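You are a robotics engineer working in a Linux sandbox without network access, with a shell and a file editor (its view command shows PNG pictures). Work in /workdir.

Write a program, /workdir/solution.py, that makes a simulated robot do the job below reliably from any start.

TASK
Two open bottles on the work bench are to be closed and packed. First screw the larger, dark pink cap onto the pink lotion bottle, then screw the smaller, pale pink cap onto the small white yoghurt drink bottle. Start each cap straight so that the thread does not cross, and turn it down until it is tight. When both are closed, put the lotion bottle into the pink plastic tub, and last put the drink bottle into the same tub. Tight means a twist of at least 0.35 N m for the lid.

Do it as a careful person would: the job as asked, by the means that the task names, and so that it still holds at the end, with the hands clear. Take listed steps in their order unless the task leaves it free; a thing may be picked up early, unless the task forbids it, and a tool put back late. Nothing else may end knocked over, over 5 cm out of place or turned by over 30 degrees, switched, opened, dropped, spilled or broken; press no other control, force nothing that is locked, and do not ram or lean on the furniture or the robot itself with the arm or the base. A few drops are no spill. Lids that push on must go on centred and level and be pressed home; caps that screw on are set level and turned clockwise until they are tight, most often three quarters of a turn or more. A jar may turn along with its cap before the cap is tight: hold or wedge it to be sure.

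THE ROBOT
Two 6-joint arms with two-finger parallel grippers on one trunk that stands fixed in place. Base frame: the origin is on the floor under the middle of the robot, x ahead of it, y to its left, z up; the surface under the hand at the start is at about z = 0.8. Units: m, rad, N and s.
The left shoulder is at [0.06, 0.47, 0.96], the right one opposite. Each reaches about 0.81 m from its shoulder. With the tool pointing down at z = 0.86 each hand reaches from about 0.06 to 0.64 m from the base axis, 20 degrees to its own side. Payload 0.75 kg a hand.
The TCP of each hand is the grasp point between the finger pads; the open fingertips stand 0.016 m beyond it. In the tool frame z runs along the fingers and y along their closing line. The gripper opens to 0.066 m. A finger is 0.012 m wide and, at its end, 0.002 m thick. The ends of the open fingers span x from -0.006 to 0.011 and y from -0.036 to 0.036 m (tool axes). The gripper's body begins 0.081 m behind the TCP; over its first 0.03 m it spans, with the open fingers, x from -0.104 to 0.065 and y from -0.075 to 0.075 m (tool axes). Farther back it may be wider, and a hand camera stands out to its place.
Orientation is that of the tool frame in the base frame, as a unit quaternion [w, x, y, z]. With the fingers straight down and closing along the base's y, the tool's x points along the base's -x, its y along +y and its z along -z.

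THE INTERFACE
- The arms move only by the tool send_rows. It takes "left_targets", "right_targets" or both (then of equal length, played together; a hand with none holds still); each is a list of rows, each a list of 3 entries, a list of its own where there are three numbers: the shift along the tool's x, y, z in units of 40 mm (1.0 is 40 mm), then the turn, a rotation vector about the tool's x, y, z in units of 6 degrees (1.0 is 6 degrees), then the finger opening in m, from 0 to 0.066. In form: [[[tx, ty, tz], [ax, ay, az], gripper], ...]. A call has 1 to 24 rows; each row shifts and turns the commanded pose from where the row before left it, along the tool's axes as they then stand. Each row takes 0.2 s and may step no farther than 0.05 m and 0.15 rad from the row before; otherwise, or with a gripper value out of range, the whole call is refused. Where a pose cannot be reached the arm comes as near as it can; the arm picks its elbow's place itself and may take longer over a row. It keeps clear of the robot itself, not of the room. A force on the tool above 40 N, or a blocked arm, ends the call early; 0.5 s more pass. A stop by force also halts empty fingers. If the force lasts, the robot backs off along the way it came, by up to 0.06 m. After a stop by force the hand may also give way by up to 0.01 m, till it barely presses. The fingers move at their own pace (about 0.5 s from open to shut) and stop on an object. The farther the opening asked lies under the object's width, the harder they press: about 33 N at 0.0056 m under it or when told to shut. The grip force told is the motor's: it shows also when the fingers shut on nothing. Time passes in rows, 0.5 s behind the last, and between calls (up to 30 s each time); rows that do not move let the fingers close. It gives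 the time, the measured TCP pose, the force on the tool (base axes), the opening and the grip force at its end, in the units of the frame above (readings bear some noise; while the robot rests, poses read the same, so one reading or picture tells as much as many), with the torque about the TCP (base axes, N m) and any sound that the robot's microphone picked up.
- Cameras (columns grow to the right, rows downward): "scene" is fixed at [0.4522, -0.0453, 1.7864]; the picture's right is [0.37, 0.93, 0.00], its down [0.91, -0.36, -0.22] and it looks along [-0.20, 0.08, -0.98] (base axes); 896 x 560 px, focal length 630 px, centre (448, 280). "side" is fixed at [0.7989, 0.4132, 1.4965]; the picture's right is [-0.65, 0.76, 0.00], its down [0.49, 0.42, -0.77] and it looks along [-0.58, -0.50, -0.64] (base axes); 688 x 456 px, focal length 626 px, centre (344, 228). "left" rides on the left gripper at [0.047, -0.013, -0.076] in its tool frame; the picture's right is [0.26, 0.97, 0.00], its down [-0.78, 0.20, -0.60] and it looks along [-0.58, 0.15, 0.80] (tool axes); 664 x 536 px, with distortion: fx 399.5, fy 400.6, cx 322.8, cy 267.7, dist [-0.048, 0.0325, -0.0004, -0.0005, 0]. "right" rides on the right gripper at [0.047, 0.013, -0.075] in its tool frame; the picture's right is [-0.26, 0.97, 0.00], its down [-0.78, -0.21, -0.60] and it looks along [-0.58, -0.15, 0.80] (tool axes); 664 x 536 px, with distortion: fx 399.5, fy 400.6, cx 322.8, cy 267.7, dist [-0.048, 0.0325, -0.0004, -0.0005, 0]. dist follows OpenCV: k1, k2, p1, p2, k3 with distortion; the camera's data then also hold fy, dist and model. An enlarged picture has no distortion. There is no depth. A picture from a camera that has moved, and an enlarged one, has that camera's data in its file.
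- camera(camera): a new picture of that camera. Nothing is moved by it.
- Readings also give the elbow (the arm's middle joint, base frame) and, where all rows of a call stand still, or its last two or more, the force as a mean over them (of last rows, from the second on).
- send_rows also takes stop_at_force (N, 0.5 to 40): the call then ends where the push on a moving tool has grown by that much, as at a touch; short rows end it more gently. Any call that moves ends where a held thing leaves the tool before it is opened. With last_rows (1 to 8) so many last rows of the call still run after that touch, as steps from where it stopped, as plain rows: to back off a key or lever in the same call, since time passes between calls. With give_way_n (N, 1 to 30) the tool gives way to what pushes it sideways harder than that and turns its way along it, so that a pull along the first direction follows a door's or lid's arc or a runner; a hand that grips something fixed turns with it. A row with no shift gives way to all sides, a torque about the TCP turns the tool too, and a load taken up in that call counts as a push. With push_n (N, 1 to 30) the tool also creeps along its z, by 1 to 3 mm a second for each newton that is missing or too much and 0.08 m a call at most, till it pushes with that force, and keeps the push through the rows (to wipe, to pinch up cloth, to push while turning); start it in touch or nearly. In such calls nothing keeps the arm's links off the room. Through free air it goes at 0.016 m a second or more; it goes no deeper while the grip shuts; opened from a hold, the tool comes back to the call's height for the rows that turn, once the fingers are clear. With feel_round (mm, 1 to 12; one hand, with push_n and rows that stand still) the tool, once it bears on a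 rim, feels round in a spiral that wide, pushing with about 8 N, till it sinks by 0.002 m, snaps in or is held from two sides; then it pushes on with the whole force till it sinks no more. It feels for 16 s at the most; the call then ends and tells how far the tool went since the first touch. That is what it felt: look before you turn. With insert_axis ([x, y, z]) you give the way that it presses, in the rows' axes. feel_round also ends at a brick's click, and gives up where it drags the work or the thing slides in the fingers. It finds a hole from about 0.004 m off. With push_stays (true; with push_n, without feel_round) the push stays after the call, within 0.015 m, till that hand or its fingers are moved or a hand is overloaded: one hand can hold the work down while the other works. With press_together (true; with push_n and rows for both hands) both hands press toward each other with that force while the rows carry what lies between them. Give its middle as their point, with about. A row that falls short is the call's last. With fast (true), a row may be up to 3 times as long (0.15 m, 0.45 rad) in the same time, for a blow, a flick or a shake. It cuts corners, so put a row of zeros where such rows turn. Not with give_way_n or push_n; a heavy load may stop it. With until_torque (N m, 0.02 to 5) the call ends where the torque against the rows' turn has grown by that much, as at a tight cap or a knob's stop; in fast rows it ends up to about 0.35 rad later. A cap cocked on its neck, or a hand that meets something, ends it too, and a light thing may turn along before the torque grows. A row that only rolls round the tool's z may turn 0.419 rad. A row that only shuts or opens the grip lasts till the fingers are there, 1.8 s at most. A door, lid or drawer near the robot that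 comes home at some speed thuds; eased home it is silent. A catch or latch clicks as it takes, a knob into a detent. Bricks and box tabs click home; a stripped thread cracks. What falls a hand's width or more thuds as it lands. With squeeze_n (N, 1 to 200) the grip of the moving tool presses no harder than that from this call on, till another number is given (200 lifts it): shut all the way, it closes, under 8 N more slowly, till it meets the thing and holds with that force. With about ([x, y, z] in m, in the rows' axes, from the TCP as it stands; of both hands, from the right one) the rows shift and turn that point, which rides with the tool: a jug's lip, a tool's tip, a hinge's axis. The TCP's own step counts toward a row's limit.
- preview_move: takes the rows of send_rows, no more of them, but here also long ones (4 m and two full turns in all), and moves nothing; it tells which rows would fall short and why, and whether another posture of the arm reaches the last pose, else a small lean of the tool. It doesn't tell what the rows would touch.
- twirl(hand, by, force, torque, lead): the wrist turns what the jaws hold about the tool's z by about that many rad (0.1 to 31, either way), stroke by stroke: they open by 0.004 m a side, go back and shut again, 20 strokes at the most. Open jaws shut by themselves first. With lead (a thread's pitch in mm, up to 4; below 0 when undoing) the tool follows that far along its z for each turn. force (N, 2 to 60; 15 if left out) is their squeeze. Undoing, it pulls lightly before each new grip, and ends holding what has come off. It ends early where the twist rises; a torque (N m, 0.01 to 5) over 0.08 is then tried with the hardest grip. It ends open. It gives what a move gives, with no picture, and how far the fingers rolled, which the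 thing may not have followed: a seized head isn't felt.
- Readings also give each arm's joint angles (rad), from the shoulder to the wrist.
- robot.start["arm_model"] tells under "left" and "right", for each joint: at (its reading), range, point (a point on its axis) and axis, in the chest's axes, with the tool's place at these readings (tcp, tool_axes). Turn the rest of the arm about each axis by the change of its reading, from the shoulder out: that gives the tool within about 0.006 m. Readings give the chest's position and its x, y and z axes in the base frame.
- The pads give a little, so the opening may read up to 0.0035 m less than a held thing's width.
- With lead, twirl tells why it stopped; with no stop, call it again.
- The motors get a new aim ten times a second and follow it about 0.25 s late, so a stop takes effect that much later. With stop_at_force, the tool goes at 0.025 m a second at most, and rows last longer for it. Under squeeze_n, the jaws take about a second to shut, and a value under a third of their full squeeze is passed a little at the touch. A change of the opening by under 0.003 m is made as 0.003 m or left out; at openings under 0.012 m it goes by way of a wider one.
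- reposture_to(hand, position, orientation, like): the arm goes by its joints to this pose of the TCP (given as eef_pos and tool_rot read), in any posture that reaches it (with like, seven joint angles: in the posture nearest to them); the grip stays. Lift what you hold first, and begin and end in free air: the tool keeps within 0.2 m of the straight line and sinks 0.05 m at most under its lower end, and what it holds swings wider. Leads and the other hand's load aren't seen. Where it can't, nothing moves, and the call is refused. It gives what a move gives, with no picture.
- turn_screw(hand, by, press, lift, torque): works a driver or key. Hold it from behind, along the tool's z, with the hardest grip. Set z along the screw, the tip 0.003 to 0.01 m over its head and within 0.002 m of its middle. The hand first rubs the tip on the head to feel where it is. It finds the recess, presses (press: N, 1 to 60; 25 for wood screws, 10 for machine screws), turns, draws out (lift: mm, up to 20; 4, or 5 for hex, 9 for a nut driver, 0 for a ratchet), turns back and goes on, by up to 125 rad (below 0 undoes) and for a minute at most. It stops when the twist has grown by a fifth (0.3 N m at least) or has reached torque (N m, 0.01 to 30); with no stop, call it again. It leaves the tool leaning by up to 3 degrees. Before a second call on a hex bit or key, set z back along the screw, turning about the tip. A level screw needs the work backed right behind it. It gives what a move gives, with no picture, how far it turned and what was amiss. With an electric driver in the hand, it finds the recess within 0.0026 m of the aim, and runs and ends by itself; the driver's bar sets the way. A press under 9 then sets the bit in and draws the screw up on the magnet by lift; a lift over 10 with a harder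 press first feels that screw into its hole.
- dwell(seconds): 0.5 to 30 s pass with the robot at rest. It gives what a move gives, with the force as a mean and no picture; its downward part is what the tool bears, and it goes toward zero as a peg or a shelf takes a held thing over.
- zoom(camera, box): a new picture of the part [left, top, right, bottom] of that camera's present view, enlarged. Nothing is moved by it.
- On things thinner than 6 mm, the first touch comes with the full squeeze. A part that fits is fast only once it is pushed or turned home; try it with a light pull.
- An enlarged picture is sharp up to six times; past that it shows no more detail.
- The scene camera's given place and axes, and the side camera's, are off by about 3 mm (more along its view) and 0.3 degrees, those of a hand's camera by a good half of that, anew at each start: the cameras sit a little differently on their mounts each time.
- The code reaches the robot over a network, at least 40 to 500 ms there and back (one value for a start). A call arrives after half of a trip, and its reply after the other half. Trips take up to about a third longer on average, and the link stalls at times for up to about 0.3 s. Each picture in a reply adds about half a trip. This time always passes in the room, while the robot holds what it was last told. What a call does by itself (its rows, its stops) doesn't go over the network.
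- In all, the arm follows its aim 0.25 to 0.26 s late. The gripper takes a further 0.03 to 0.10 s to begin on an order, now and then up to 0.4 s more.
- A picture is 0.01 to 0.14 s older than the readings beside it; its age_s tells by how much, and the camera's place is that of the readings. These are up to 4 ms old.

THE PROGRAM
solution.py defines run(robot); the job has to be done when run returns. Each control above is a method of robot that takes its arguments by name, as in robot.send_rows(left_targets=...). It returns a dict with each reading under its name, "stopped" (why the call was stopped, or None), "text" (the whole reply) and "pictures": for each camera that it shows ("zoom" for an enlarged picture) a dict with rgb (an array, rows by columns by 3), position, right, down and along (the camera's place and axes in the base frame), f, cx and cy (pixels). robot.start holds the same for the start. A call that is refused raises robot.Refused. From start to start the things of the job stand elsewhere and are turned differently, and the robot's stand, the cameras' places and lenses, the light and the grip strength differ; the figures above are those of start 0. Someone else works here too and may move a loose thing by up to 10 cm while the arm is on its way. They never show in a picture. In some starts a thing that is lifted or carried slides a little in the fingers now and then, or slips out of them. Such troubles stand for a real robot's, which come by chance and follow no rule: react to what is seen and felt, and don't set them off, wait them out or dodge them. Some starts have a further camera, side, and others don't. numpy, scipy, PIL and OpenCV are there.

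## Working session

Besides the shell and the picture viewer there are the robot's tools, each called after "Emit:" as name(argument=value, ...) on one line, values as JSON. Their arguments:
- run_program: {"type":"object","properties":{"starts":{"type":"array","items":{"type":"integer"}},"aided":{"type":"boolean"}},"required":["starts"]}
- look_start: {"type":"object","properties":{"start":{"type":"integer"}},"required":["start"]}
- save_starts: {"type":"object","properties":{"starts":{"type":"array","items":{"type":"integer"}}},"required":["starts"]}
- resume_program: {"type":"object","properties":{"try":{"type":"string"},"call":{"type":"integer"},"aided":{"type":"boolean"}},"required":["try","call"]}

Start 0 reads:
time_s: 0.0
left_eef_pos: [0.2639, 0.1214, 1.138]
left_tool_rot: [-0.004, 0.0, 1.0, 0.005]
left_force: [-0.1, -0.1, -0.5]
left_moment: [-0.02, -0.03, 0.0]
left_width: 0.066
left_grip_force: 0.1
left_joint angles: [1.042, 0.216, 0.0, 1.023, 0.0, 1.916, 1.04]
left_elbow: [0.122, 0.3639, 1.2401]
right_eef_pos: [0.2631, -0.1218, 1.1386]
right_tool_rot: [-0.003, -0.001, 1.0, -0.004]
right_force: [1.0, 0.1, 0.2]
right_moment: [0.01, 0.05, 0.02]
right_width: 0.066
right_grip_force: 0.2
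right_joint angles: [1.042, 0.213, 0.0, 1.026, 0.0, 1.913, 1.04]
right_elbow: [0.1211, -0.365, 1.2409]
chest position: [-0.0001, -0.0, 0.9597]
chest axes: [[1.0, 0.0, 0.0], [0.0, 1.0, 0.0], [0.0, 0.0, 1.0]]
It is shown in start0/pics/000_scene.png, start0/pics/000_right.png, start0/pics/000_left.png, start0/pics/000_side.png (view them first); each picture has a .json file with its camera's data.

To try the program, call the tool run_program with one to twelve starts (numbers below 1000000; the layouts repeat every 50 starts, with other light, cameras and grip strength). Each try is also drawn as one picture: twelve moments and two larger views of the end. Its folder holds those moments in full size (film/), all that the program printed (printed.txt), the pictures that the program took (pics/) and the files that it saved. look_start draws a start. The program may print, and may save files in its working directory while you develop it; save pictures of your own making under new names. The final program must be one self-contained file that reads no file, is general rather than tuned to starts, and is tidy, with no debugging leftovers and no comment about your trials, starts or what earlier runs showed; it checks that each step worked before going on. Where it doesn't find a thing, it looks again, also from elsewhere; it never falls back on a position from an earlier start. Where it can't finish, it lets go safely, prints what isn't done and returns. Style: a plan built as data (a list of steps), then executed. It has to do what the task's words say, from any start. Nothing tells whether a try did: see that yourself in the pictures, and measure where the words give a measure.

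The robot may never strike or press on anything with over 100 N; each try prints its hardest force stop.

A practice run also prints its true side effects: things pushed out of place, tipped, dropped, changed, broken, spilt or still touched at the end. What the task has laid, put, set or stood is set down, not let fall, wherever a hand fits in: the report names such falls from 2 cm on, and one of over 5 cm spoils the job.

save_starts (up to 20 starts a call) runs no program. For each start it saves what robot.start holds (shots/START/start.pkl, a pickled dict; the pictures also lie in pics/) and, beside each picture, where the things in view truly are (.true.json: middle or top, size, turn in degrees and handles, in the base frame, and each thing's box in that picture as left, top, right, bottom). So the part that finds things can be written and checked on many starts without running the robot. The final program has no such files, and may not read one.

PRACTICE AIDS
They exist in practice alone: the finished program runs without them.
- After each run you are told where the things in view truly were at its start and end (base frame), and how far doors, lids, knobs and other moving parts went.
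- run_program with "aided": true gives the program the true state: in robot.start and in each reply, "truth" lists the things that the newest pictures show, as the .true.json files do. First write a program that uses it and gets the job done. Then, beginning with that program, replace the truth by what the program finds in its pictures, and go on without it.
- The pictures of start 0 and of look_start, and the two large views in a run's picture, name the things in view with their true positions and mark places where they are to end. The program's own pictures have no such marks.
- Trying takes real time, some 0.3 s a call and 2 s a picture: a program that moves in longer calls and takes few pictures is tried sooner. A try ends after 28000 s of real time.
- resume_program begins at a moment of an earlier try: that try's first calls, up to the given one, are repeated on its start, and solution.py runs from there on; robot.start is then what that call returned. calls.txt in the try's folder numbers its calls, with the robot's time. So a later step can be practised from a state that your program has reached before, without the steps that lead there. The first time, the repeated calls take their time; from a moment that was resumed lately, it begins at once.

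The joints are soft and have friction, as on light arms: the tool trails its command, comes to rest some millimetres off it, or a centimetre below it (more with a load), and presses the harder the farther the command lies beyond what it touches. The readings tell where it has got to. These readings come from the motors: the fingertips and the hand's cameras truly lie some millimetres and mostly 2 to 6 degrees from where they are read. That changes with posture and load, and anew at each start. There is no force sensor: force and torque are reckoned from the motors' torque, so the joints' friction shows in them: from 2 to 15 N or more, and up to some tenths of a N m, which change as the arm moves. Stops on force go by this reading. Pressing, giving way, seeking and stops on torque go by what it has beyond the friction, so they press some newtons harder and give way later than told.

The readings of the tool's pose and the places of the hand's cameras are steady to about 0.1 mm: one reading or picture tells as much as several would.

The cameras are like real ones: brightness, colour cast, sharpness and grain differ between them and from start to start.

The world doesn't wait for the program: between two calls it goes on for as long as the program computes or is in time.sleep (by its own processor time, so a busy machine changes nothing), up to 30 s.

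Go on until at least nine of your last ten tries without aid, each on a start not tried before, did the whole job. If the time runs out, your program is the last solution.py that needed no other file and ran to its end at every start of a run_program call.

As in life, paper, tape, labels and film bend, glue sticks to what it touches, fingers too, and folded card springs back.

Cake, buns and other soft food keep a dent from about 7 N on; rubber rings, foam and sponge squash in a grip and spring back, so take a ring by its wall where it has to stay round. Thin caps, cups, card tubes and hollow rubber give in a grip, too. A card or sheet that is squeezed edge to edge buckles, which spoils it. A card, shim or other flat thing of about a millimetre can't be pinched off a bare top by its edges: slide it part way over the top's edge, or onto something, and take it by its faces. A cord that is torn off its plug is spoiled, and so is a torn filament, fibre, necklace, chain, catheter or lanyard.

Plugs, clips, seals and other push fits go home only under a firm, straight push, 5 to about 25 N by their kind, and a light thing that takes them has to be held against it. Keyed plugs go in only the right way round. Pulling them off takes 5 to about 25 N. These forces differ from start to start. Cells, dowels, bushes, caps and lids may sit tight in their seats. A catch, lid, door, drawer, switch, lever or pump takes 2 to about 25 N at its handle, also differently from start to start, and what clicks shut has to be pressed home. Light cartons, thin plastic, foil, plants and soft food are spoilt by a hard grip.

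```bash
cd /workdir; ls -laR . | head -50; cat start0/pics/*.json; nproc; free -g; python3 -c "import sys, cv2, scipy, numpy; print(sys.version, cv2.__version__, scipy.__version__, numpy.__version__)"
```

```text
.:
total 16
drwxr-xr-x  4 agent agent 4096 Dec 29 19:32 .
drwxr-xr-x 22 root  root  4096 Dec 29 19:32 ..
drwxr-xr-x  2 agent agent 4096 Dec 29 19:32 pics
drwxr-xr-x  3 agent agent 4096 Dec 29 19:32 start0

./pics:
total 8
drwxr-xr-x 2 agent agent 4096 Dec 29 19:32 .
drwxr-xr-x 4 agent agent 4096 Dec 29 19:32 ..

./start0:
total 12
drwxr-xr-x 3 agent agent 4096 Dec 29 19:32 .
drwxr-xr-x 4 agent agent 4096 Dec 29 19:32 ..
drwxr-xr-x 2 agent agent 4096 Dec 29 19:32 pics

./start0/pics:
total 2212
drwxr-xr-x 2 agent agent   4096 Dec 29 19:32 .
drwxr-xr-x 3 agent agent   4096 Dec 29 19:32 ..
-rw-r--r-- 1 agent agent    274 Jan  1  1970 000_left.json
-rw-r--r-- 1 agent agent 467132 Jan  1  1970 000_left.png
-rw-r--r-- 1 agent agent    278 Jan  1  1970 000_right.json
-rw-r--r-- 1 agent agent 431164 Jan  1  1970 000_right.png
-rw-r--r-- 1 agent agent    198 Jan  1  1970 000_scene.json
-rw-r--r-- 1 agent agent 812590 Jan  1  1970 000_scene.png
-rw-r--r-- 1 agent agent    197 Jan  1  1970 000_side.json
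-rw-r--r-- 1 agent agent 519690 Jan  1  1970 000_side.png
{"position": [0.217, 0.1079, 1.2137], "right": [-0.255, 0.9669, 0.013], "down": [0.7799, 0.1977, 0.5939], "along": [0.5716, 0.1616, -0.8044], "f": 399.5, "cx": 322.8, "cy": 267.7, "fy": 400.6, "dist": [-0.048, 0.0325, -0.0004, -0.0005, 0], "model": "radial", "age_s": 0.027}{"position": [0.217, -0.1084, 1.2147], "right": [0.2544, 0.9671, -0.0098], "down": [0.7789, -0.1988, 0.5948], "along": [0.5732, -0.159, -0.8038], "f": 399.5, "cx": 322.8, "cy": 267.7, "fy": 400.6, "dist": [-0.048, 0.0325, -0.0004, -0.0005, 0], "model": "radial", "age_s": 0.051}{"position": [0.4522, -0.0453, 1.7864], "right": [0.3688, 0.9295, 0.0], "down": [0.9069, -0.3598, -0.2192], "along": [-0.2038, 0.0809, -0.9757], "f": 630.3, "cx": 448.0, "cy": 280.0, "age_s": 0.053}{"position": [0.7989, 0.4132, 1.4965], "right": [-0.6497, 0.7602, 0.0], "down": [0.4883, 0.4173, -0.7664], "along": [-0.5826, -0.4979, -0.6424], "f": 626.4, "cx": 344.0, "cy": 228.0, "age_s": 0.06}2
               total        used        free      shared  buff/cache   available
Mem:               3           0           3           0           0           3
Swap:              0           0           0
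3.13.15 (main, Aug  5 2026, 12:25:43) [GCC 15.3.0] 4.12.0 1.16.1 2.3.5
```

View /workdir/start0/pics/000_scene.png

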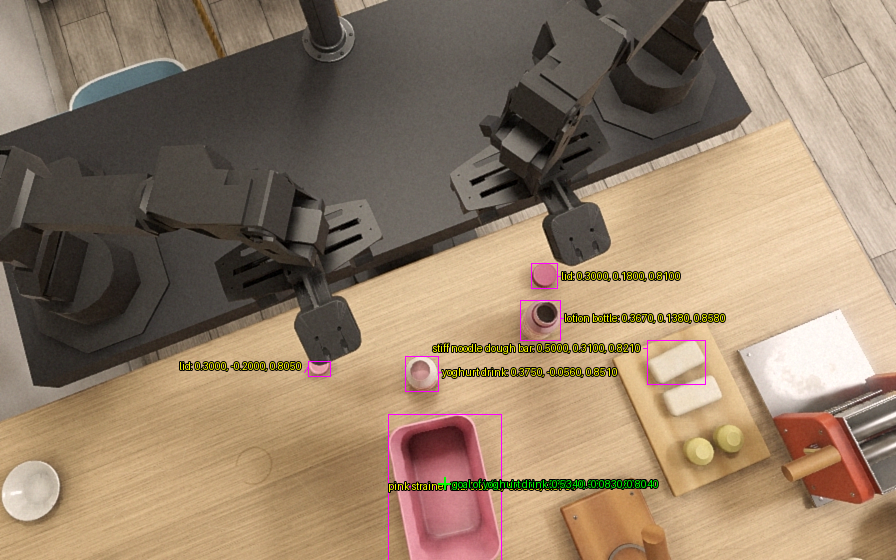

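View /workdir/start0/pics/000_side.png

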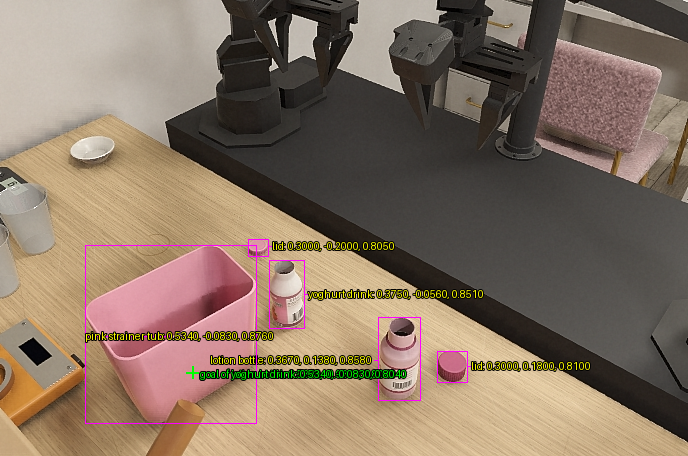

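View /workdir/start0/pics/000_left.png

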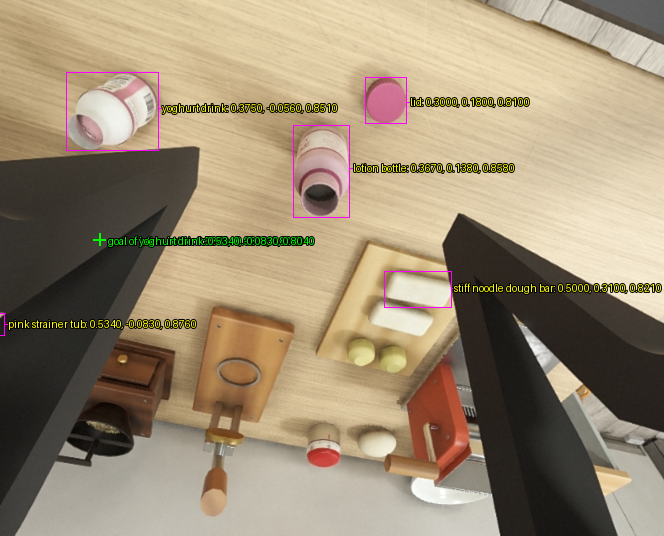

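View /workdir/start0/pics/000_right.png

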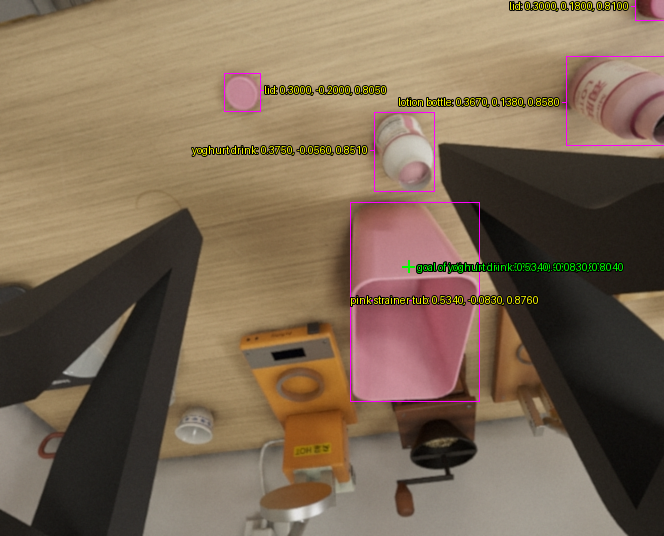

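Emit:
save_starts(starts=[0,1,2,3,4,5,6,7,8,9,10,11,12,13,14,15,16,17,18,19])

```text
shots/0: start.pkl, pics/000_scene.true.json, pics/000_right.true.json, pics/000_left.true.json, pics/000_side.true.json
shots/1: start.pkl, pics/000_scene.true.json, pics/000_right.true.json, pics/000_left.true.json, pics/000_side.true.json
shots/2: start.pkl, pics/000_scene.true.json, pics/000_right.true.json, pics/000_left.true.json, pics/000_side.true.json
shots/3: start.pkl, pics/000_scene.true.json, pics/000_right.true.json, pics/000_left.true.json, pics/000_side.true.json
shots/4: start.pkl, pics/000_scene.true.json, pics/000_right.true.json, pics/000_left.true.json, pics/000_side.true.json
shots/5: start.pkl, pics/000_scene.true.json, pics/000_right.true.json, pics/000_left.true.json, pics/000_side.true.json
shots/6: start.pkl, pics/000_scene.true.json, pics/000_right.true.json, pics/000_left.true.json, pics/000_side.true.json
shots/7: start.pkl, pics/000_scene.true.json, pics/000_right.true.json, pics/000_left.true.json, pics/000_side.true.json
shots/8: start.pkl, pics/000_scene.true.json, pics/000_right.true.json, pics/000_left.true.json, pics/000_side.true.json
shots/9: start.pkl, pics/000_scene.true.json, pics/000_right.true.json, pics/000_left.true.json, pics/000_side.true.json
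shots/10: start.pkl, pics/000_scene.true.json, pics/000_right.true.json, pics/000_left.true.json, pics/000_side.true.json
shots/11: start.pkl, pics/000_scene.true.json, pics/000_right.true.json, pics/000_left.true.json, pics/000_side.true.json
shots/12: start.pkl, pics/000_scene.true.json, pics/000_right.true.json, pics/000_left.true.json, pics/000_side.true.json
shots/13: start.pkl, pics/000_scene.true.json, pics/000_right.true.json, pics/000_left.true.json, pics/000_side.true.json
shots/14: start.pkl, pics/000_scene.true.json, pics/000_right.true.json, pics/000_left.true.json, pics/000_side.true.json
shots/15: start.pkl, pics/000_scene.true.json, pics/000_right.true.json, pics/000_left.true.json, pics/000_side.true.json
shots/16: start.pkl, pics/000_scene.true.json, pics/000_right.true.json, pics/000_left.true.json, pics/000_side.true.json
shots/17: start.pkl, pics/000_scene.true.json, pics/000_right.true.json, pics/000_left.true.json, pics/000_side.true.json
shots/18: start.pkl, pics/000_scene.true.json, pics/000_right.true.json, pics/000_left.true.json, pics/000_side.true.json
shots/19: start.pkl, pics/000_scene.true.json, pics/000_right.true.json, pics/000_left.true.json, pics/000_side.true.json
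```

```bash
cd /workdir; ls -R shots/0; cat shots/0/pics/000_scene.true.json; echo; python3 -c "
import pickle,pprint
s=pickle.load(open('shots/0/start.pkl','rb'))
for k,v in s.items():
    if k=='pictures':
        for c,p in v.items(): print(c,{a:(b if a!='rgb' else b.shape) for a,b in p.items()})
    else:
        print(k, end=': '); pprint.pprint(v,width=200)
"
```

```text
shots/0:
pics
start.pkl

shots/0/pics:
000_left.json
000_left.png
000_left.true.json
000_right.json
000_right.png
000_right.true.json
000_scene.json
000_scene.png
000_scene.true.json
000_side.json
000_side.png
000_side.true.json
{"time_s": 0.0, "things": [{"name": "lotion bottle", "centre": [0.367, 0.138, 0.858], "size": [0.05, 0.05, 0.116], "yaw": 14.0, "tilt": 0, "foot_top_z": [0.8, 0.916], "box": [520, 300, 560, 340]}, {"name": "yoghurt drink", "centre": [0.375, -0.056, 0.851], "size": [0.046, 0.046, 0.103], "yaw": 66.0, "tilt": 0, "foot_top_z": [0.8, 0.903], "box": [405, 356, 438, 391]}, {"name": "pink strainer tub", "top": [0.534, -0.083, 0.804], "size": [0.155, 0.085], "yaw": 171.0}, {"name": "lid", "centre": [0.3, 0.18, 0.81], "size": [0.038, 0.038, 0.02], "yaw": -90.0, "tilt": 0, "foot_top_z": [0.8, 0.82], "box": [531, 263, 557, 288]}, {"name": "lid", "centre": [0.3, -0.2, 0.805], "size": [0.034, 0.034, 0.01], "yaw": -90.0, "tilt": 0, "foot_top_z": [0.8, 0.81], "box": [308, 361, 330, 376]}, {"name": "pink strainer tub", "centre": [0.534, -0.083, 0.876], "size": [0.185, 0.115, 0.152], "yaw": 171.0, "tilt": 0, "foot_top_z": [0.8, 0.952], "box": [388, 414, 501, 560]}, {"name": "stiff noodle dough bar", "centre": [0.5, 0.31, 0.821], "size": [0.085, 0.04, 0.018], "yaw": -86.0, "tilt": 0, "foot_top_z": [0.812, 0.83], "box": [647, 340, 705, 384]}]}
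stopped: None
text: ('time_s: 0.0\n'
 'left_eef_pos: [0.2639, 0.1214, 1.138]\n'
 'left_tool_rot: [-0.004, 0.0, 1.0, 0.005]\n'
 'left_force: [-0.1, -0.1, -0.5]\n'
 'left_moment: [-0.02, -0.03, 0.0]\n'
 'left_width: 0.066\n'
 'left_grip_force: 0.1\n'
 'left_joint angles: [1.042, 0.216, 0.0, 1.023, 0.0, 1.916, 1.04]\n'
 'left_elbow: [0.122, 0.3639, 1.2401]\n'
 'right_eef_pos: [0.2631, -0.1218, 1.1386]\n'
 'right_tool_rot: [-0.003, -0.001, 1.0, -0.004]\n'
 'right_force: [1.0, 0.1, 0.2]\n'
 'right_moment: [0.01, 0.05, 0.02]\n'
 'right_width: 0.066\n'
 'right_grip_force: 0.2\n'
 'right_joint angles: [1.042, 0.213, 0.0, 1.026, 0.0, 1.913, 1.04]\n'
 'right_elbow: [0.1211, -0.365, 1.2409]\n'
 'chest position: [-0.0001, -0.0, 0.9597]\n'
 'chest axes: [[1.0, 0.0, 0.0], [0.0, 1.0, 0.0], [0.0, 0.0, 1.0]]')
time_s: 0.0
left_eef_pos: [0.2639, 0.1214, 1.138]
left_tool_rot: [-0.004, 0.0, 1.0, 0.005]
left_force: [-0.1, -0.1, -0.5]
left_moment: [-0.02, -0.03, 0.0]
left_width: 0.066
left_grip_force: 0.1
left_joint angles: [1.042, 0.216, 0.0, 1.023, 0.0, 1.916, 1.04]
left_elbow: [0.122, 0.3639, 1.2401]
right_eef_pos: [0.2631, -0.1218, 1.1386]
right_tool_rot: [-0.003, -0.001, 1.0, -0.004]
right_force: [1.0, 0.1, 0.2]
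right_moment: [0.01, 0.05, 0.02]
right_width: 0.066
right_grip_force: 0.2
right_joint angles: [1.042, 0.213, 0.0, 1.026, 0.0, 1.913, 1.04]
right_elbow: [0.1211, -0.365, 1.2409]
chest position: [-0.0001, -0.0, 0.9597]
chest axes: [[1.0, 0.0, 0.0], [0.0, 1.0, 0.0], [0.0, 0.0, 1.0]]
scene {'position': array([ 0.4522, -0.0453,  1.7864]), 'right': array([0.3688, 0.9295, 0.    ]), 'down': array([ 0.9069, -0.3598, -0.2192]), 'along': array([-0.2038,  0.0809, -0.9757]), 'f': 630.3, 'cx': 448.0, 'cy': 280.0, 'age_s': 0.053, 'rgb': (560, 896, 3)}
right {'position': array([ 0.217 , -0.1084,  1.2147]), 'right': array([ 0.2544,  0.9671, -0.0098]), 'down': array([ 0.7789, -0.1988,  0.5948]), 'along': array([ 0.5732, -0.159 , -0.8038]), 'f': 399.5, 'cx': 322.8, 'cy': 267.7, 'fy': 400.6, 'dist': array([-0.048 ,  0.0325, -0.0004, -0.0005,  0.    ]), 'model': 'radial', 'age_s': 0.051, 'rgb': (536, 664, 3)}
left {'position': array([0.217 , 0.1079, 1.2137]), 'right': array([-0.255 ,  0.9669,  0.013 ]), 'down': array([0.7799, 0.1977, 0.5939]), 'along': array([ 0.5716,  0.1616, -0.8044]), 'f': 399.5, 'cx': 322.8, 'cy': 267.7, 'fy': 400.6, 'dist': array([-0.048 ,  0.0325, -0.0004, -0.0005,  0.    ]), 'model': 'radial', 'age_s': 0.027, 'rgb': (536, 664, 3)}
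side {'position': array([0.7989, 0.4132, 1.4965]), 'right': array([-0.6497,  0.7602,  0.    ]), 'down': array([ 0.4883,  0.4173, -0.7664]), 'along': array([-0.5826, -0.4979, -0.6424]), 'f': 626.4, 'cx': 344.0, 'cy': 228.0, 'age_s': 0.06, 'rgb': (456, 688, 3)}
arm_model: {'left': {'at': [1.04161, 0.21677, 0.0, 1.02276, 0.0007, 1.91567, 1.04022],
          'axis': [[0.0, 0.0, -1.0], [0.8632, 0.5049, 0.0], [0.0, 0.0, 0.0], [0.8632, 0.5049, 0.0], [-0.4774, 0.8162, -0.3253], [0.8633, 0.5047, -0.0007], [0.0074, -0.0113, 0.9999]],
          'point': [[0.06, 0.47, -0.0481], [0.06, 0.47, 0.0], [0.06, 0.47, 0.0], [0.1219, 0.3641, 0.2802], [0.2174, 0.2009, 0.3452], [0.2652, 0.1192, 0.3778], [0.2644, 0.1204, 0.273]],
          'range': [[-3.05433, 3.05433], [-1.81514, 1.22173], [0.0, 0.0], [0.03491, 3.10669], [-3.05433, 3.05433], [-1.8326, 2.19911], [-3.05433, 3.05433]],
          'slides': [False, False, False, False, False, False, False],
          'tcp': [0.2638, 0.1215, 0.178],
          'tool_axes': [[-1.0, 0.0007, 0.0066], [0.0007, 0.9999, 0.0113], [-0.0066, 0.0113, -0.9999]]},
 'right': {'at': [1.04249, 0.2131, 0.0, 1.02608, 0.00052, 1.91323, 1.04004],
           'axis': [[0.0, 0.0, 1.0], [-0.8636, 0.5041, 0.0], [0.0, 0.0, 0.0], [-0.8636, 0.5041, 0.0], [0.4766, 0.8166, 0.3256], [-0.8637, 0.504, 0.0005], [-0.0058, -0.009, -0.9999]],
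           'point': [[0.06, -0.47, -0.048], [0.06, -0.47, 0.0], [0.06, -0.47, 0.0], [0.1213, -0.3649, 0.2806], [0.2167, -0.2016, 0.3457], [0.2643, -0.12, 0.3783], [0.2637, -0.1209, 0.2736]],
           'range': [[-3.05433, 3.05433], [-1.81514, 1.22173], [0.0, 0.0], [0.03491, 3.10669], [-3.05433, 3.05433], [-1.8326, 2.19911], [-3.05433, 3.05433]],
           'slides': [False, False, False, False, False, False, False],
           'tcp': [0.2632, -0.1218, 0.1786],
           'tool_axes': [[-1.0, -0.0017, 0.0051], [-0.0017, 1.0, -0.009], [-0.005, -0.009, -0.9999]]}}
```

Emit:
save_starts(starts=[20,21,22,23,24,25,26,27,28,29,30,31,32,33,34,35,36,37,38,39])

```text
shots/20: start.pkl, pics/000_scene.true.json, pics/000_right.true.json, pics/000_left.true.json, pics/000_side.true.json
shots/21: start.pkl, pics/000_scene.true.json, pics/000_right.true.json, pics/000_left.true.json, pics/000_side.true.json
shots/22: start.pkl, pics/000_scene.true.json, pics/000_right.true.json, pics/000_left.true.json, pics/000_side.true.json
shots/23: start.pkl, pics/000_scene.true.json, pics/000_right.true.json, pics/000_left.true.json, pics/000_side.true.json
shots/24: start.pkl, pics/000_scene.true.json, pics/000_right.true.json, pics/000_left.true.json, pics/000_side.true.json
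shots/25: start.pkl, pics/000_scene.true.json, pics/000_right.true.json, pics/000_left.true.json, pics/000_side.true.json
shots/26: start.pkl, pics/000_scene.true.json, pics/000_right.true.json, pics/000_left.true.json, pics/000_side.true.json
shots/27: start.pkl, pics/000_scene.true.json, pics/000_right.true.json, pics/000_left.true.json, pics/000_side.true.json
shots/28: start.pkl, pics/000_scene.true.json, pics/000_right.true.json, pics/000_left.true.json, pics/000_side.true.json
shots/29: start.pkl, pics/000_scene.true.json, pics/000_right.true.json, pics/000_left.true.json, pics/000_side.true.json
shots/30: start.pkl, pics/000_scene.true.json, pics/000_right.true.json, pics/000_left.true.json, pics/000_side.true.json
shots/31: start.pkl, pics/000_scene.true.json, pics/000_right.true.json, pics/000_left.true.json, pics/000_side.true.json
shots/32: start.pkl, pics/000_scene.true.json, pics/000_right.true.json, pics/000_left.true.json, pics/000_side.true.json
shots/33: start.pkl, pics/000_scene.true.json, pics/000_right.true.json, pics/000_left.true.json, pics/000_side.true.json
shots/34: start.pkl, pics/000_scene.true.json, pics/000_right.true.json, pics/000_left.true.json, pics/000_side.true.json
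shots/35: start.pkl, pics/000_scene.true.json, pics/000_right.true.json, pics/000_left.true.json, pics/000_side.true.json
shots/36: start.pkl, pics/000_scene.true.json, pics/000_right.true.json, pics/000_left.true.json, pics/000_side.true.json
shots/37: start.pkl, pics/000_scene.true.json, pics/000_right.true.json, pics/000_left.true.json, pics/000_side.true.json
shots/38: start.pkl, pics/000_scene.true.json, pics/000_right.true.json, pics/000_left.true.json, pics/000_side.true.json
shots/39: start.pkl, pics/000_scene.true.json, pics/000_right.true.json, pics/000_left.true.json, pics/000_side.true.json
```

```bash
cd /workdir; cat > tab.py <<'E'
import json,glob,os,pickle
for s in sorted(int(x) for x in os.listdir('shots')):
    th={}
    for f in sorted(glob.glob(f'shots/{s}/pics/*.true.json')):
        for t in json.load(open(f))['things']:
            if 'centre' in t:
                key=t['name']+('%.3f'%t['size'][2] if t['name']=='lid' else '')
                th[key]=t
    st=pickle.load(open(f'shots/{s}/start.pkl','rb'))
    print(s, list(st['pictures'].keys()), st['left_eef_pos'], st['right_eef_pos'], st['chest position'], st['pictures']['scene']['position'])
    for k,t in sorted(th.items()): print('    ',k,t['centre'],t['size'],t['yaw'],t['foot_top_z'])
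E
python3 tab.py
```

```text
0 ['scene', 'right', 'left', 'side'] [0.2639, 0.1214, 1.138] [0.2631, -0.1218, 1.1386] [-0.0001, -0.0, 0.9597] [ 0.4522 -0.0453  1.7864]
     lid0.010 [0.3, -0.2, 0.805] [0.034, 0.034, 0.01] -90.0 [0.8, 0.81]
     lid0.020 [0.3, 0.18, 0.81] [0.038, 0.038, 0.02] -90.0 [0.8, 0.82]
     lotion bottle [0.367, 0.138, 0.858] [0.05, 0.05, 0.116] 14.0 [0.8, 0.916]
     pink strainer tub [0.534, -0.083, 0.876] [0.185, 0.115, 0.152] 171.0 [0.8, 0.952]
     stiff noodle dough bar [0.5, 0.31, 0.821] [0.085, 0.04, 0.018] -86.0 [0.812, 0.83]
     yoghurt drink [0.375, -0.056, 0.851] [0.046, 0.046, 0.103] 66.0 [0.8, 0.903]
1 ['scene', 'right', 'left', 'side'] [0.2833, 0.0626, 1.1376] [0.2754, -0.2228, 1.1396] [0.0, -0.0002, 0.9601] [0.3711 0.048  1.8309]
     lid0.010 [0.3, -0.2, 0.805] [0.034, 0.034, 0.01] -90.0 [0.8, 0.81]
     lid0.020 [0.3, 0.18, 0.81] [0.038, 0.038, 0.02] -90.0 [0.8, 0.82]
     lotion bottle [0.425, -0.037, 0.858] [0.05, 0.05, 0.116] -82.0 [0.8, 0.916]
     pink strainer tub [0.538, -0.164, 0.876] [0.185, 0.115, 0.152] -92.0 [0.8, 0.952]
     yoghurt drink [0.428, -0.135, 0.851] [0.046, 0.046, 0.103] 75.0 [0.8, 0.903]
2 ['scene', 'right', 'left', 'side'] [0.3078, 0.1764, 1.1385] [0.2676, -0.1125, 1.138] [0.0, 0.0, 0.9598] [ 0.3819 -0.1904  1.7626]
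     lid0.010 [0.35, -0.15, 0.805] [0.034, 0.034, 0.01] -90.0 [0.8, 0.81]
     lid0.020 [0.35, 0.23, 0.81] [0.038, 0.038, 0.02] -90.0 [0.8, 0.82]
     lotion bottle [0.458, 0.104, 0.858] [0.05, 0.05, 0.116] -70.0 [0.8, 0.916]
     stiff noodle dough bar [0.55, 0.36, 0.821] [0.085, 0.04, 0.018] -86.0 [0.812, 0.83]
     yoghurt drink [0.392, -0.037, 0.851] [0.046, 0.046, 0.103] -158.0 [0.8, 0.903]
3 ['scene', 'right', 'left', 'side'] [0.2682, 0.1105, 1.1383] [0.2754, -0.0903, 1.1376] [-0.0001, 0.0, 0.9599] [ 0.5462 -0.0933  2.1058]
     lid0.010 [0.3, -0.25, 0.805] [0.034, 0.034, 0.01] -90.0 [0.8, 0.81]
     lid0.020 [0.3, 0.13, 0.81] [0.038, 0.038, 0.02] -90.0 [0.8, 0.82]
     lotion bottle [0.375, 0.085, 0.858] [0.05, 0.05, 0.116] 104.0 [0.8, 0.916]
     pink strainer tub [0.532, -0.072, 0.876] [0.185, 0.115, 0.152] -72.0 [0.8, 0.952]
     stiff noodle dough bar [0.5, 0.26, 0.821] [0.085, 0.04, 0.018] -86.0 [0.812, 0.83]
     yoghurt drink [0.301, -0.02, 0.851] [0.046, 0.046, 0.103] 37.0 [0.8, 0.903]
4 ['scene', 'right', 'left', 'side'] [0.2577, 0.1338, 1.1381] [0.2612, -0.1257, 1.1386] [-0.0, -0.0001, 0.9599] [0.4473 0.1101 1.7867]
     lid0.010 [0.35, -0.2, 0.805] [0.034, 0.034, 0.01] -90.0 [0.8, 0.81]
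     lid0.020 [0.35, 0.18, 0.81] [0.038, 0.038, 0.02] -90.0 [0.8, 0.82]
     lotion bottle [0.334, 0.104, 0.858] [0.05, 0.05, 0.116] -180.0 [0.8, 0.916]
     pink strainer tub [0.598, -0.072, 0.876] [0.185, 0.115, 0.152] 85.0 [0.8, 0.952]
     yoghurt drink [0.378, -0.065, 0.851] [0.046, 0.046, 0.103] -144.0 [0.8, 0.903]
5 ['scene', 'right', 'left', 'side'] [0.2764, 0.09, 1.1378] [0.2607, -0.1276, 1.1389] [0.0001, 0.0001, 0.9599] [0.0572 0.0926 1.7548]
     lid0.010 [0.3, -0.2, 0.805] [0.034, 0.034, 0.01] -90.0 [0.8, 0.81]
     lid0.020 [0.3, 0.18, 0.81] [0.038, 0.038, 0.02] -90.0 [0.8, 0.82]
     lotion bottle [0.374, -0.032, 0.858] [0.05, 0.05, 0.116] -9.0 [0.8, 0.916]
     stiff noodle dough bar [0.5, 0.31, 0.821] [0.085, 0.04, 0.018] -86.0 [0.812, 0.83]
     yoghurt drink [0.292, -0.05, 0.851] [0.046, 0.046, 0.103] -9.0 [0.8, 0.903]
6 ['scene', 'right', 'left', 'side'] [0.3022, 0.1856, 1.1393] [0.3005, -0.4702, 1.1585] [0.0001, 0.0, 0.96] [0.4368 0.212  2.1381]
     lid0.020 [0.35, 0.23, 0.81] [0.038, 0.038, 0.02] -90.0 [0.8, 0.82]
     lotion bottle [0.425, 0.18, 0.858] [0.05, 0.05, 0.116] -3.0 [0.8, 0.916]
     pink strainer tub [0.583, 0.034, 0.876] [0.185, 0.115, 0.152] -92.0 [0.8, 0.952]
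     sauce dish [0.37, -0.6, 0.812] [0.084, 0.084, 0.024] -90.0 [0.8, 0.824]
     stiff noodle dough bar [0.55, 0.36, 0.821] [0.085, 0.04, 0.018] -86.0 [0.812, 0.83]
     takeaway cup [0.58, -0.44, 0.848] [0.082, 0.08, 0.096] -90.0 [0.8, 0.896]
     yoghurt drink [0.449, 0.091, 0.851] [0.046, 0.046, 0.103] -142.0 [0.8, 0.903]
7 ['scene', 'right', 'left', 'side'] [0.2728, 0.1009, 1.1379] [0.3108, -0.1699, 1.1387] [0.0001, 0.0002, 0.9599] [0.5019 0.0296 2.1361]Traceback (most recent call last):
  File "/workdir/tab.py", line 11, in <module>
    for k,t in sorted(th.items()): print('    ',k,t['centre'],t['size'],t['yaw'],t['foot_top_z'])
                                                              ~^^^^^^^^
KeyError: 'size'
```

Emit:
save_starts(starts=[40,41,42,43,44,45,46,47,48,49])

```text
shots/40: start.pkl, pics/000_scene.true.json, pics/000_right.true.json, pics/000_left.true.json, pics/000_side.true.json
shots/41: start.pkl, pics/000_scene.true.json, pics/000_right.true.json, pics/000_left.true.json, pics/000_side.true.json
shots/42: start.pkl, pics/000_scene.true.json, pics/000_right.true.json, pics/000_left.true.json, pics/000_side.true.json
shots/43: start.pkl, pics/000_scene.true.json, pics/000_right.true.json, pics/000_left.true.json, pics/000_side.true.json
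shots/44: start.pkl, pics/000_scene.true.json, pics/000_right.true.json, pics/000_left.true.json, pics/000_side.true.json
shots/45: start.pkl, pics/000_scene.true.json, pics/000_right.true.json, pics/000_left.true.json, pics/000_side.true.json
shots/46: start.pkl, pics/000_scene.true.json, pics/000_right.true.json, pics/000_left.true.json, pics/000_side.true.json
shots/47: start.pkl, pics/000_scene.true.json, pics/000_right.true.json, pics/000_left.true.json, pics/000_side.true.json
shots/48: start.pkl, pics/000_scene.true.json, pics/000_right.true.json, pics/000_left.true.json, pics/000_side.true.json
shots/49: start.pkl, pics/000_scene.true.json, pics/000_right.true.json, pics/000_left.true.json, pics/000_side.true.json
```

```bash
cd /workdir; cat > tab.py <<'E'
import json,glob,os,pickle,numpy as np
np.set_printoptions(precision=2,suppress=True)
for s in sorted(int(x) for x in os.listdir('shots')):
    th={}
    for f in sorted(glob.glob(f'shots/{s}/pics/*.true.json')):
        for t in json.load(open(f))['things']:
            if 'centre' in t and 'size' in t:
                key=t['name']+('%.3f'%t['size'][2] if t['name']=='lid' else '')
                th[key]=t
            elif 'top' in t and 'tub' in t['name']: th['tubtop']=t
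    st=pickle.load(open(f'shots/{s}/start.pkl','rb'))
    g=lambda k: (th[k].get('centre',th[k].get('top'))[:2] if k in th else None)
    print(s, len(st['pictures']), 'L',np.array(st['left_eef_pos']), 'R',np.array(st['right_eef_pos']), 'cam',st['pictures']['scene']['position'], 'big',g('lid0.020'),'sm',g('lid0.010'),'lot',g('lotion bottle'),'yog',g('yoghurt drink'),'tub',g('tubtop') or g('pink strainer tub'), (th.get('tubtop') or th.get('pink strainer tub') or {}).get('yaw'), th['lotion bottle']['foot_top_z'], set(tuple(t['size']) for k,t in th.items() if k[:3] in('lid','lot','yog','pin'))-{(0.034,0.034,0.01),(0.038,0.038,0.02),(0.05,0.05,0.116),(0.046,0.046,0.103),(0.185,0.115,0.152)})
E
python3 tab.py
```

```text
0 4 L [0.26 0.12 1.14] R [ 0.26 -0.12  1.14] cam [ 0.45 -0.05  1.79] big [0.3, 0.18] sm [0.3, -0.2] lot [0.367, 0.138] yog [0.375, -0.056] tub [0.534, -0.083] 171.0 [0.8, 0.916] set()
1 4 L [0.28 0.06 1.14] R [ 0.28 -0.22  1.14] cam [0.37 0.05 1.83] big [0.3, 0.18] sm [0.3, -0.2] lot [0.425, -0.037] yog [0.428, -0.135] tub [0.538, -0.164] -92.0 [0.8, 0.916] set()
2 4 L [0.31 0.18 1.14] R [ 0.27 -0.11  1.14] cam [ 0.38 -0.19  1.76] big [0.35, 0.23] sm [0.35, -0.15] lot [0.458, 0.104] yog [0.392, -0.037] tub [0.63, -0.002] -91.0 [0.8, 0.916] set()
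3 4 L [0.27 0.11 1.14] R [ 0.28 -0.09  1.14] cam [ 0.55 -0.09  2.11] big [0.3, 0.13] sm [0.3, -0.25] lot [0.375, 0.085] yog [0.301, -0.02] tub [0.532, -0.072] -72.0 [0.8, 0.916] set()
4 4 L [0.26 0.13 1.14] R [ 0.26 -0.13  1.14] cam [0.45 0.11 1.79] big [0.35, 0.18] sm [0.35, -0.2] lot [0.334, 0.104] yog [0.378, -0.065] tub [0.598, -0.072] 85.0 [0.8, 0.916] set()
5 4 L [0.28 0.09 1.14] R [ 0.26 -0.13  1.14] cam [0.06 0.09 1.75] big [0.3, 0.18] sm [0.3, -0.2] lot [0.374, -0.032] yog [0.292, -0.05] tub [0.618, -0.02] -174.0 [0.8, 0.916] set()
6 4 L [0.3  0.19 1.14] R [ 0.3  -0.47  1.16] cam [0.44 0.21 2.14] big [0.35, 0.23] sm None lot [0.425, 0.18] yog [0.449, 0.091] tub [0.583, 0.034] -92.0 [0.8, 0.916] set()
7 4 L [0.27 0.1  1.14] R [ 0.31 -0.17  1.14] cam [0.5  0.03 2.14] big [0.3, 0.18] sm [0.3, -0.2] lot [0.397, 0.085] yog [0.38, -0.191] tub [0.53, -0.11] 180.0 [0.8, 0.916] set()
8 4 L [0.26 0.13 1.14] R [ 0.28 -0.09  1.14] cam [ 0.42 -0.12  1.79] big [0.3, 0.18] sm [0.3, -0.2] lot [0.354, 0.027] yog [0.44, 0.008] tub [0.551, -0.09] 1.0 [0.8, 0.916] set()
9 4 L [0.28 0.06 1.14] R [ 0.3  -0.19  1.14] cam [0.38 0.12 1.79] big [0.3, 0.13] sm [0.3, -0.25] lot [0.426, 0.046] yog [0.279, -0.121] tub [0.522, -0.141] 84.0 [0.8, 0.916] set()
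10 4 L [0.27 0.11 1.14] R [ 0.27 -0.11  1.14] cam [0.58 0.03 1.78] big [0.3, 0.18] sm [0.3, -0.2] lot [0.259, 0.032] yog [0.36, 0.018] tub [0.568, -0.062] 169.0 [0.8, 0.916] set()
11 4 L [0.26 0.12 1.14] R [ 0.26 -0.12  1.14] cam [ 0.3  -0.5   1.66] big [0.3, 0.18] sm [0.3, -0.2] lot [0.449, 0.087] yog [0.411, -0.01] tub [0.601, -0.064] -160.0 [0.8, 0.916] set()
12 4 L [0.27 0.1  1.14] R [ 0.27 -0.11  1.14] cam [ 0.61 -0.18  2.1 ] big [0.3, 0.23] sm [0.3, -0.15] lot [0.303, 0.051] yog [0.336, -0.051] tub [0.545, -0.007] 140.0 [0.8, 0.916] set()
13 4 L [0.28 0.09 1.14] R [ 0.26 -0.14  1.17] cam [ 0.54 -0.08  1.75] big [0.3, 0.13] sm [0.3, -0.25] lot [0.424, 0.034] yog [0.263, -0.083] tub [0.506, -0.122] 88.0 [0.8, 0.916] set()
14 4 L [0.28 0.07 1.14] R [ 0.3  -0.18  1.14] cam [ 0.54 -0.04  1.78] big [0.3, 0.18] sm [0.3, -0.2] lot [0.454, 0.102] yog [0.449, -0.186] tub [0.552, -0.041] 7.0 [0.8, 0.916] set()
15 4 L [0.31 0.17 1.14] R [ 0.27 -0.11  1.14] cam [-0.13  0.02  1.51] big [0.3, 0.23] sm [0.3, -0.15] lot [0.258, 0.067] yog [0.392, -0.025] tub [0.615, -0.004] 92.0 [0.8, 0.916] set()
16 4 L [0.31 0.18 1.14] R [ 0.27 -0.1   1.14] cam [0.48 0.16 2.16] big [0.3, 0.23] sm [0.3, -0.15] lot [0.347, 0.129] yog [0.274, -0.038] tub [0.545, -0.087] 97.0 [0.8, 0.916] set()
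17 4 L [0.27 0.1  1.14] R [ 0.27 -0.1   1.14] cam [ 0.36 -0.1   1.79] big [0.3, 0.18] sm [0.3, -0.2] lot [0.427, 0.053] yog [0.37, -0.034] tub [0.572, -0.059] -94.0 [0.8, 0.916] set()
18 4 L [0.26 0.13 1.14] R [ 0.28 -0.08  1.14] cam [ 0.52 -0.08  1.78] big [0.3, 0.23] sm [0.3, -0.15] lot [0.372, 0.202] yog [0.392, -0.136] tub [0.574, -0.008] -24.0 [0.8, 0.916] set()
19 4 L [0.4  0.47 1.13] R [ 0.29 -0.2   1.14] cam [ 0.6  -0.04  1.87] big None sm [0.3, -0.25] lot [0.415, -0.002] yog [0.437, -0.172] tub [0.611, -0.128] 19.0 [0.8, 0.916] set()
20 4 L [0.31 0.17 1.14] R [ 0.26 -0.12  1.14] cam [ 0.54 -0.07  2.11] big [0.35, 0.18] sm [0.35, -0.2] lot [0.371, 0.102] yog [0.374, -0.029] tub [0.547, -0.062] -11.0 [0.8, 0.916] set()
21 4 L [0.27 0.12 1.14] R [ 0.26 -0.12  1.14] cam [0.43 0.18 2.17] big [0.3, 0.23] sm [0.3, -0.15] lot [0.418, 0.061] yog [0.4, -0.137] tub [0.613, -0.028] 1.0 [0.8, 0.916] set()
22 4 L [0.28 0.09 1.14] R [ 0.27 -0.11  1.14] cam [0.31 0.07 1.81] big [0.35, 0.18] sm [0.35, -0.2] lot [0.49, 0.046] yog [0.393, -0.058] tub [0.654, -0.054] -168.0 [0.8, 0.916] set()
23 4 L [0.28 0.09 1.14] R [ 0.26 -0.12  1.14] cam [ 0.34 -0.04  1.82] big [0.35, 0.13] sm [0.35, -0.25] lot [0.474, 0.118] yog [0.453, -0.164] tub [0.666, -0.094] 175.0 [0.8, 0.916] set()
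24 4 L [0.4  0.47 1.13] R [ 0.3  -0.19  1.14] cam [0.53 0.03 2.21] big [0.3, 0.18] sm [0.3, -0.2] lot [0.288, 0.035] yog [0.393, -0.188] tub [0.553, -0.072] 161.0 [0.8, 0.916] set()
25 4 L [0.28 0.08 1.14] R [ 0.31 -0.18  1.14] cam [0.56 0.12 2.13] big [0.3, 0.18] sm [0.3, -0.2] lot [0.379, -0.026] yog [0.393, -0.114] tub [0.55, -0.056] -13.0 [0.8, 0.916] set()
26 4 L [0.28 0.08 1.14] R [ 0.3  -0.19  1.14] cam [ 0.55 -0.15  1.75] big [0.3, 0.18] sm [0.3, -0.2] lot [0.33, 0.003] yog [0.395, -0.14] tub [0.548, -0.057] -177.0 [0.8, 0.916] set()
27 4 L [0.28 0.08 1.14] R [ 0.26 -0.12  1.14] cam [ 0.61 -0.06  2.14] big [0.3, 0.18] sm [0.3, -0.2] lot [0.418, -0.02] yog [0.317, -0.078] tub [0.596, -0.063] 77.0 [0.8, 0.916] set()
28 4 L [0.28 0.08 1.14] R [ 0.3  -0.18  1.14] cam [ 0.55 -0.06  1.8 ] big [0.35, 0.18] sm [0.35, -0.2] lot [0.479, 0.068] yog [0.325, -0.095] tub [0.604, -0.079] 168.0 [0.8, 0.916] set()
29 4 L [0.26 0.13 1.14] R [ 0.26 -0.13  1.14] cam [0.39 0.13 1.8 ] big [0.3, 0.18] sm [0.3, -0.2] lot [0.354, 0.082] yog [0.382, -0.055] tub [0.591, -0.054] -22.0 [0.8, 0.916] set()
30 4 L [0.26 0.13 1.14] R [ 0.27 -0.1   1.14] cam [0.32 0.07 1.79] big [0.35, 0.23] sm [0.35, -0.15] lot [0.424, 0.209] yog [0.447, -0.085] tub [0.625, 0.029] 1.0 [0.8, 0.916] set()
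31 4 L [0.27 0.1  1.14] R [ 0.26 -0.12  1.14] cam [ 0.34 -0.14  1.8 ] big [0.3, 0.18] sm [0.3, -0.2] lot [0.444, 0.039] yog [0.363, 0.008] tub [0.61, -0.026] 172.0 [0.8, 0.916] set()
32 4 L [0.4  0.47 1.14] R [ 0.3  -0.19  1.14] cam [0.5  0.07 1.84] big [0.3, 0.18] sm [0.3, -0.2] lot [0.362, -0.024] yog [0.404, -0.105] tub [0.574, -0.048] 8.0 [0.8, 0.916] set()
33 4 L [0.31 0.18 1.14] R [ 0.27 -0.1   1.14] cam [ 0.34 -0.1   1.75] big [0.3, 0.23] sm [0.3, -0.15] lot [0.387, 0.078] yog [0.376, -0.051] tub [0.513, 0.031] -92.0 [0.8, 0.916] set()
34 4 L [0.28 0.08 1.14] R [ 0.3  -0.18  1.14] cam [0.35 0.17 2.15] big [0.3, 0.18] sm [0.3, -0.2] lot [0.31, 0.0] yog [0.405, -0.108] tub [0.591, -0.072] -92.0 [0.8, 0.916] set()
35 4 L [0.27 0.11 1.14] R [ 0.3  -0.19  1.14] cam [0.4  0.05 2.15] big [0.3, 0.18] sm [0.3, -0.2] lot [0.398, 0.071] yog [0.312, -0.127] tub [0.491, -0.118] 73.0 [0.8, 0.916] set()
36 4 L [0.28 0.08 1.14] R [ 0.26 -0.13  1.14] cam [ 0.6  -0.12  1.75] big [0.3, 0.13] sm [0.3, -0.25] lot [0.333, 0.033] yog [0.322, -0.068] tub [0.546, -0.091] -165.0 [0.8, 0.916] set()
37 4 L [0.3  0.18 1.14] R [ 0.27 -0.1   1.14] cam [ 0.36 -0.1   2.11] big [0.3, 0.18] sm [0.3, -0.2] lot [0.454, 0.133] yog [0.429, -0.034] tub [0.533, -0.015] 89.0 [0.8, 0.916] set()
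38 4 L [0.26 0.13 1.14] R [ 0.27 -0.1   1.14] cam [0.5  0.29 1.74] big [0.3, 0.18] sm [0.3, -0.2] lot [0.398, 0.134] yog [0.378, -0.054] tub [0.575, -0.055] -166.0 [0.8, 0.916] set()
39 4 L [0.28 0.08 1.14] R [ 0.3  -0.18  1.14] cam [ 0.59 -0.16  2.15] big [0.35, 0.13] sm [0.35, -0.25] lot [0.386, -0.012] yog [0.31, -0.104] tub [0.556, -0.172] -103.0 [0.8, 0.916] set()
40 4 L [0.27 0.1  1.14] R [ 0.3  -0.19  1.14] cam [ 0.48 -0.03  1.82] big [0.35, 0.18] sm [0.35, -0.2] lot [0.325, 0.042] yog [0.318, -0.093] tub [0.566, -0.117] 64.0 [0.8, 0.916] set()
41 4 L [0.26 0.12 1.14] R [ 0.27 -0.12  1.14] cam [0.38 0.08 1.79] big [0.3, 0.23] sm [0.3, -0.15] lot [0.404, 0.104] yog [0.421, -0.066] tub [0.576, -0.007] 89.0 [0.8, 0.916] set()
42 4 L [0.27 0.11 1.14] R [ 0.27 -0.11  1.14] cam [0.35 0.07 1.82] big [0.3, 0.18] sm [0.3, -0.2] lot [0.45, -0.039] yog [0.31, 0.0] tub [0.617, -0.049] 175.0 [0.8, 0.916] set()
43 4 L [0.28 0.09 1.14] R [ 0.31 -0.17  1.14] cam [ 0.57 -0.01  2.13] big [0.3, 0.18] sm [0.3, -0.2] lot [0.346, 0.038] yog [0.45, -0.195] tub [0.534, -0.077] -9.0 [0.8, 0.916] set()
44 4 L [0.28 0.09 1.14] R [ 0.3  -0.19  1.17] cam [ 0.52 -0.7   1.5 ] big [0.3, 0.13] sm [0.3, -0.25] lot [0.411, 0.067] yog [0.404, -0.148] tub [0.61, -0.107] 26.0 [0.8, 0.916] set()
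45 4 L [0.3  0.19 1.14] R [ 0.28 -0.07  1.14] cam [0.61 0.01 2.12] big [0.3, 0.18] sm [0.3, -0.2] lot [0.405, 0.173] yog [0.387, -0.034] tub [0.568, -0.031] 10.0 [0.8, 0.916] set()
46 4 L [0.27 0.1  1.14] R [ 0.27 -0.12  1.14] cam [0.6  0.12 2.11] big [0.3, 0.18] sm [0.3, -0.2] lot [0.359, 0.171] yog [0.404, -0.102] tub [0.561, -0.027] 172.0 [0.8, 0.916] set()
47 4 L [0.29 0.2  1.14] R [ 0.28 -0.08  1.14] cam [-0.13  0.02  1.51] big [0.3, 0.23] sm [0.3, -0.15] lot [0.318, 0.158] yog [0.324, 0.034] tub [0.598, -0.033] -173.0 [0.8, 0.916] set()
48 4 L [0.26 0.12 1.14] R [ 0.28 -0.08  1.14] cam [ 0.32 -0.25  1.74] big [0.3, 0.18] sm [0.3, -0.2] lot [0.368, 0.16] yog [0.353, -0.109] tub [0.5, -0.048] -121.0 [0.8, 0.916] set()
49 4 L [0.26 0.14 1.14] R [ 0.28 -0.07  1.14] cam [0.56 0.03 1.77] big [0.3, 0.23] sm [0.3, -0.15] lot [0.424, 0.166] yog [0.358, -0.035] tub [0.552, -0.014] -21.0 [0.8, 0.916] set()
```

```bash
cd /workdir; mkdir -p v; cat > mont.py <<'E'
import pickle,cv2,numpy as np,sys
def mont(ims,cols,w):
    ims=[cv2.resize(i,(w,int(i.shape[0]*w/i.shape[1])),interpolation=cv2.INTER_AREA) for i in ims]
    h=max(i.shape[0] for i in ims)
    ims=[np.pad(i,((0,h-i.shape[0]),(0,0),(0,0))) for i in ims]
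    while len(ims)%cols: ims.append(np.zeros_like(ims[0]))
    return np.vstack([np.hstack(ims[i:i+cols]) for i in range(0,len(ims),cols)])
if __name__=='__main__':
    cam=sys.argv[1]; ss=eval(sys.argv[2]); cols=int(sys.argv[3]); w=int(sys.argv[4])
    ims=[]
    for s in ss:
        im=pickle.load(open(f'shots/{s}/start.pkl','rb'))['pictures'][cam]['rgb'][...,::-1].copy()
        cv2.putText(im,str(s),(10,50),0,1.6,(0,255,0),3); ims.append(im)
    cv2.imwrite('v/m.png',mont(ims,cols,w))
E
python3 mont.py scene "range(0,20)" 4 480; cp v/m.png v/m1.png;  python3 mont.py scene "range(20,50)" 5 400; cp v/m.png v/m2.png; python3 mont.py side "range(0,25)" 5 380; cp v/m.png v/m3.png
```

```text
(no output)
```

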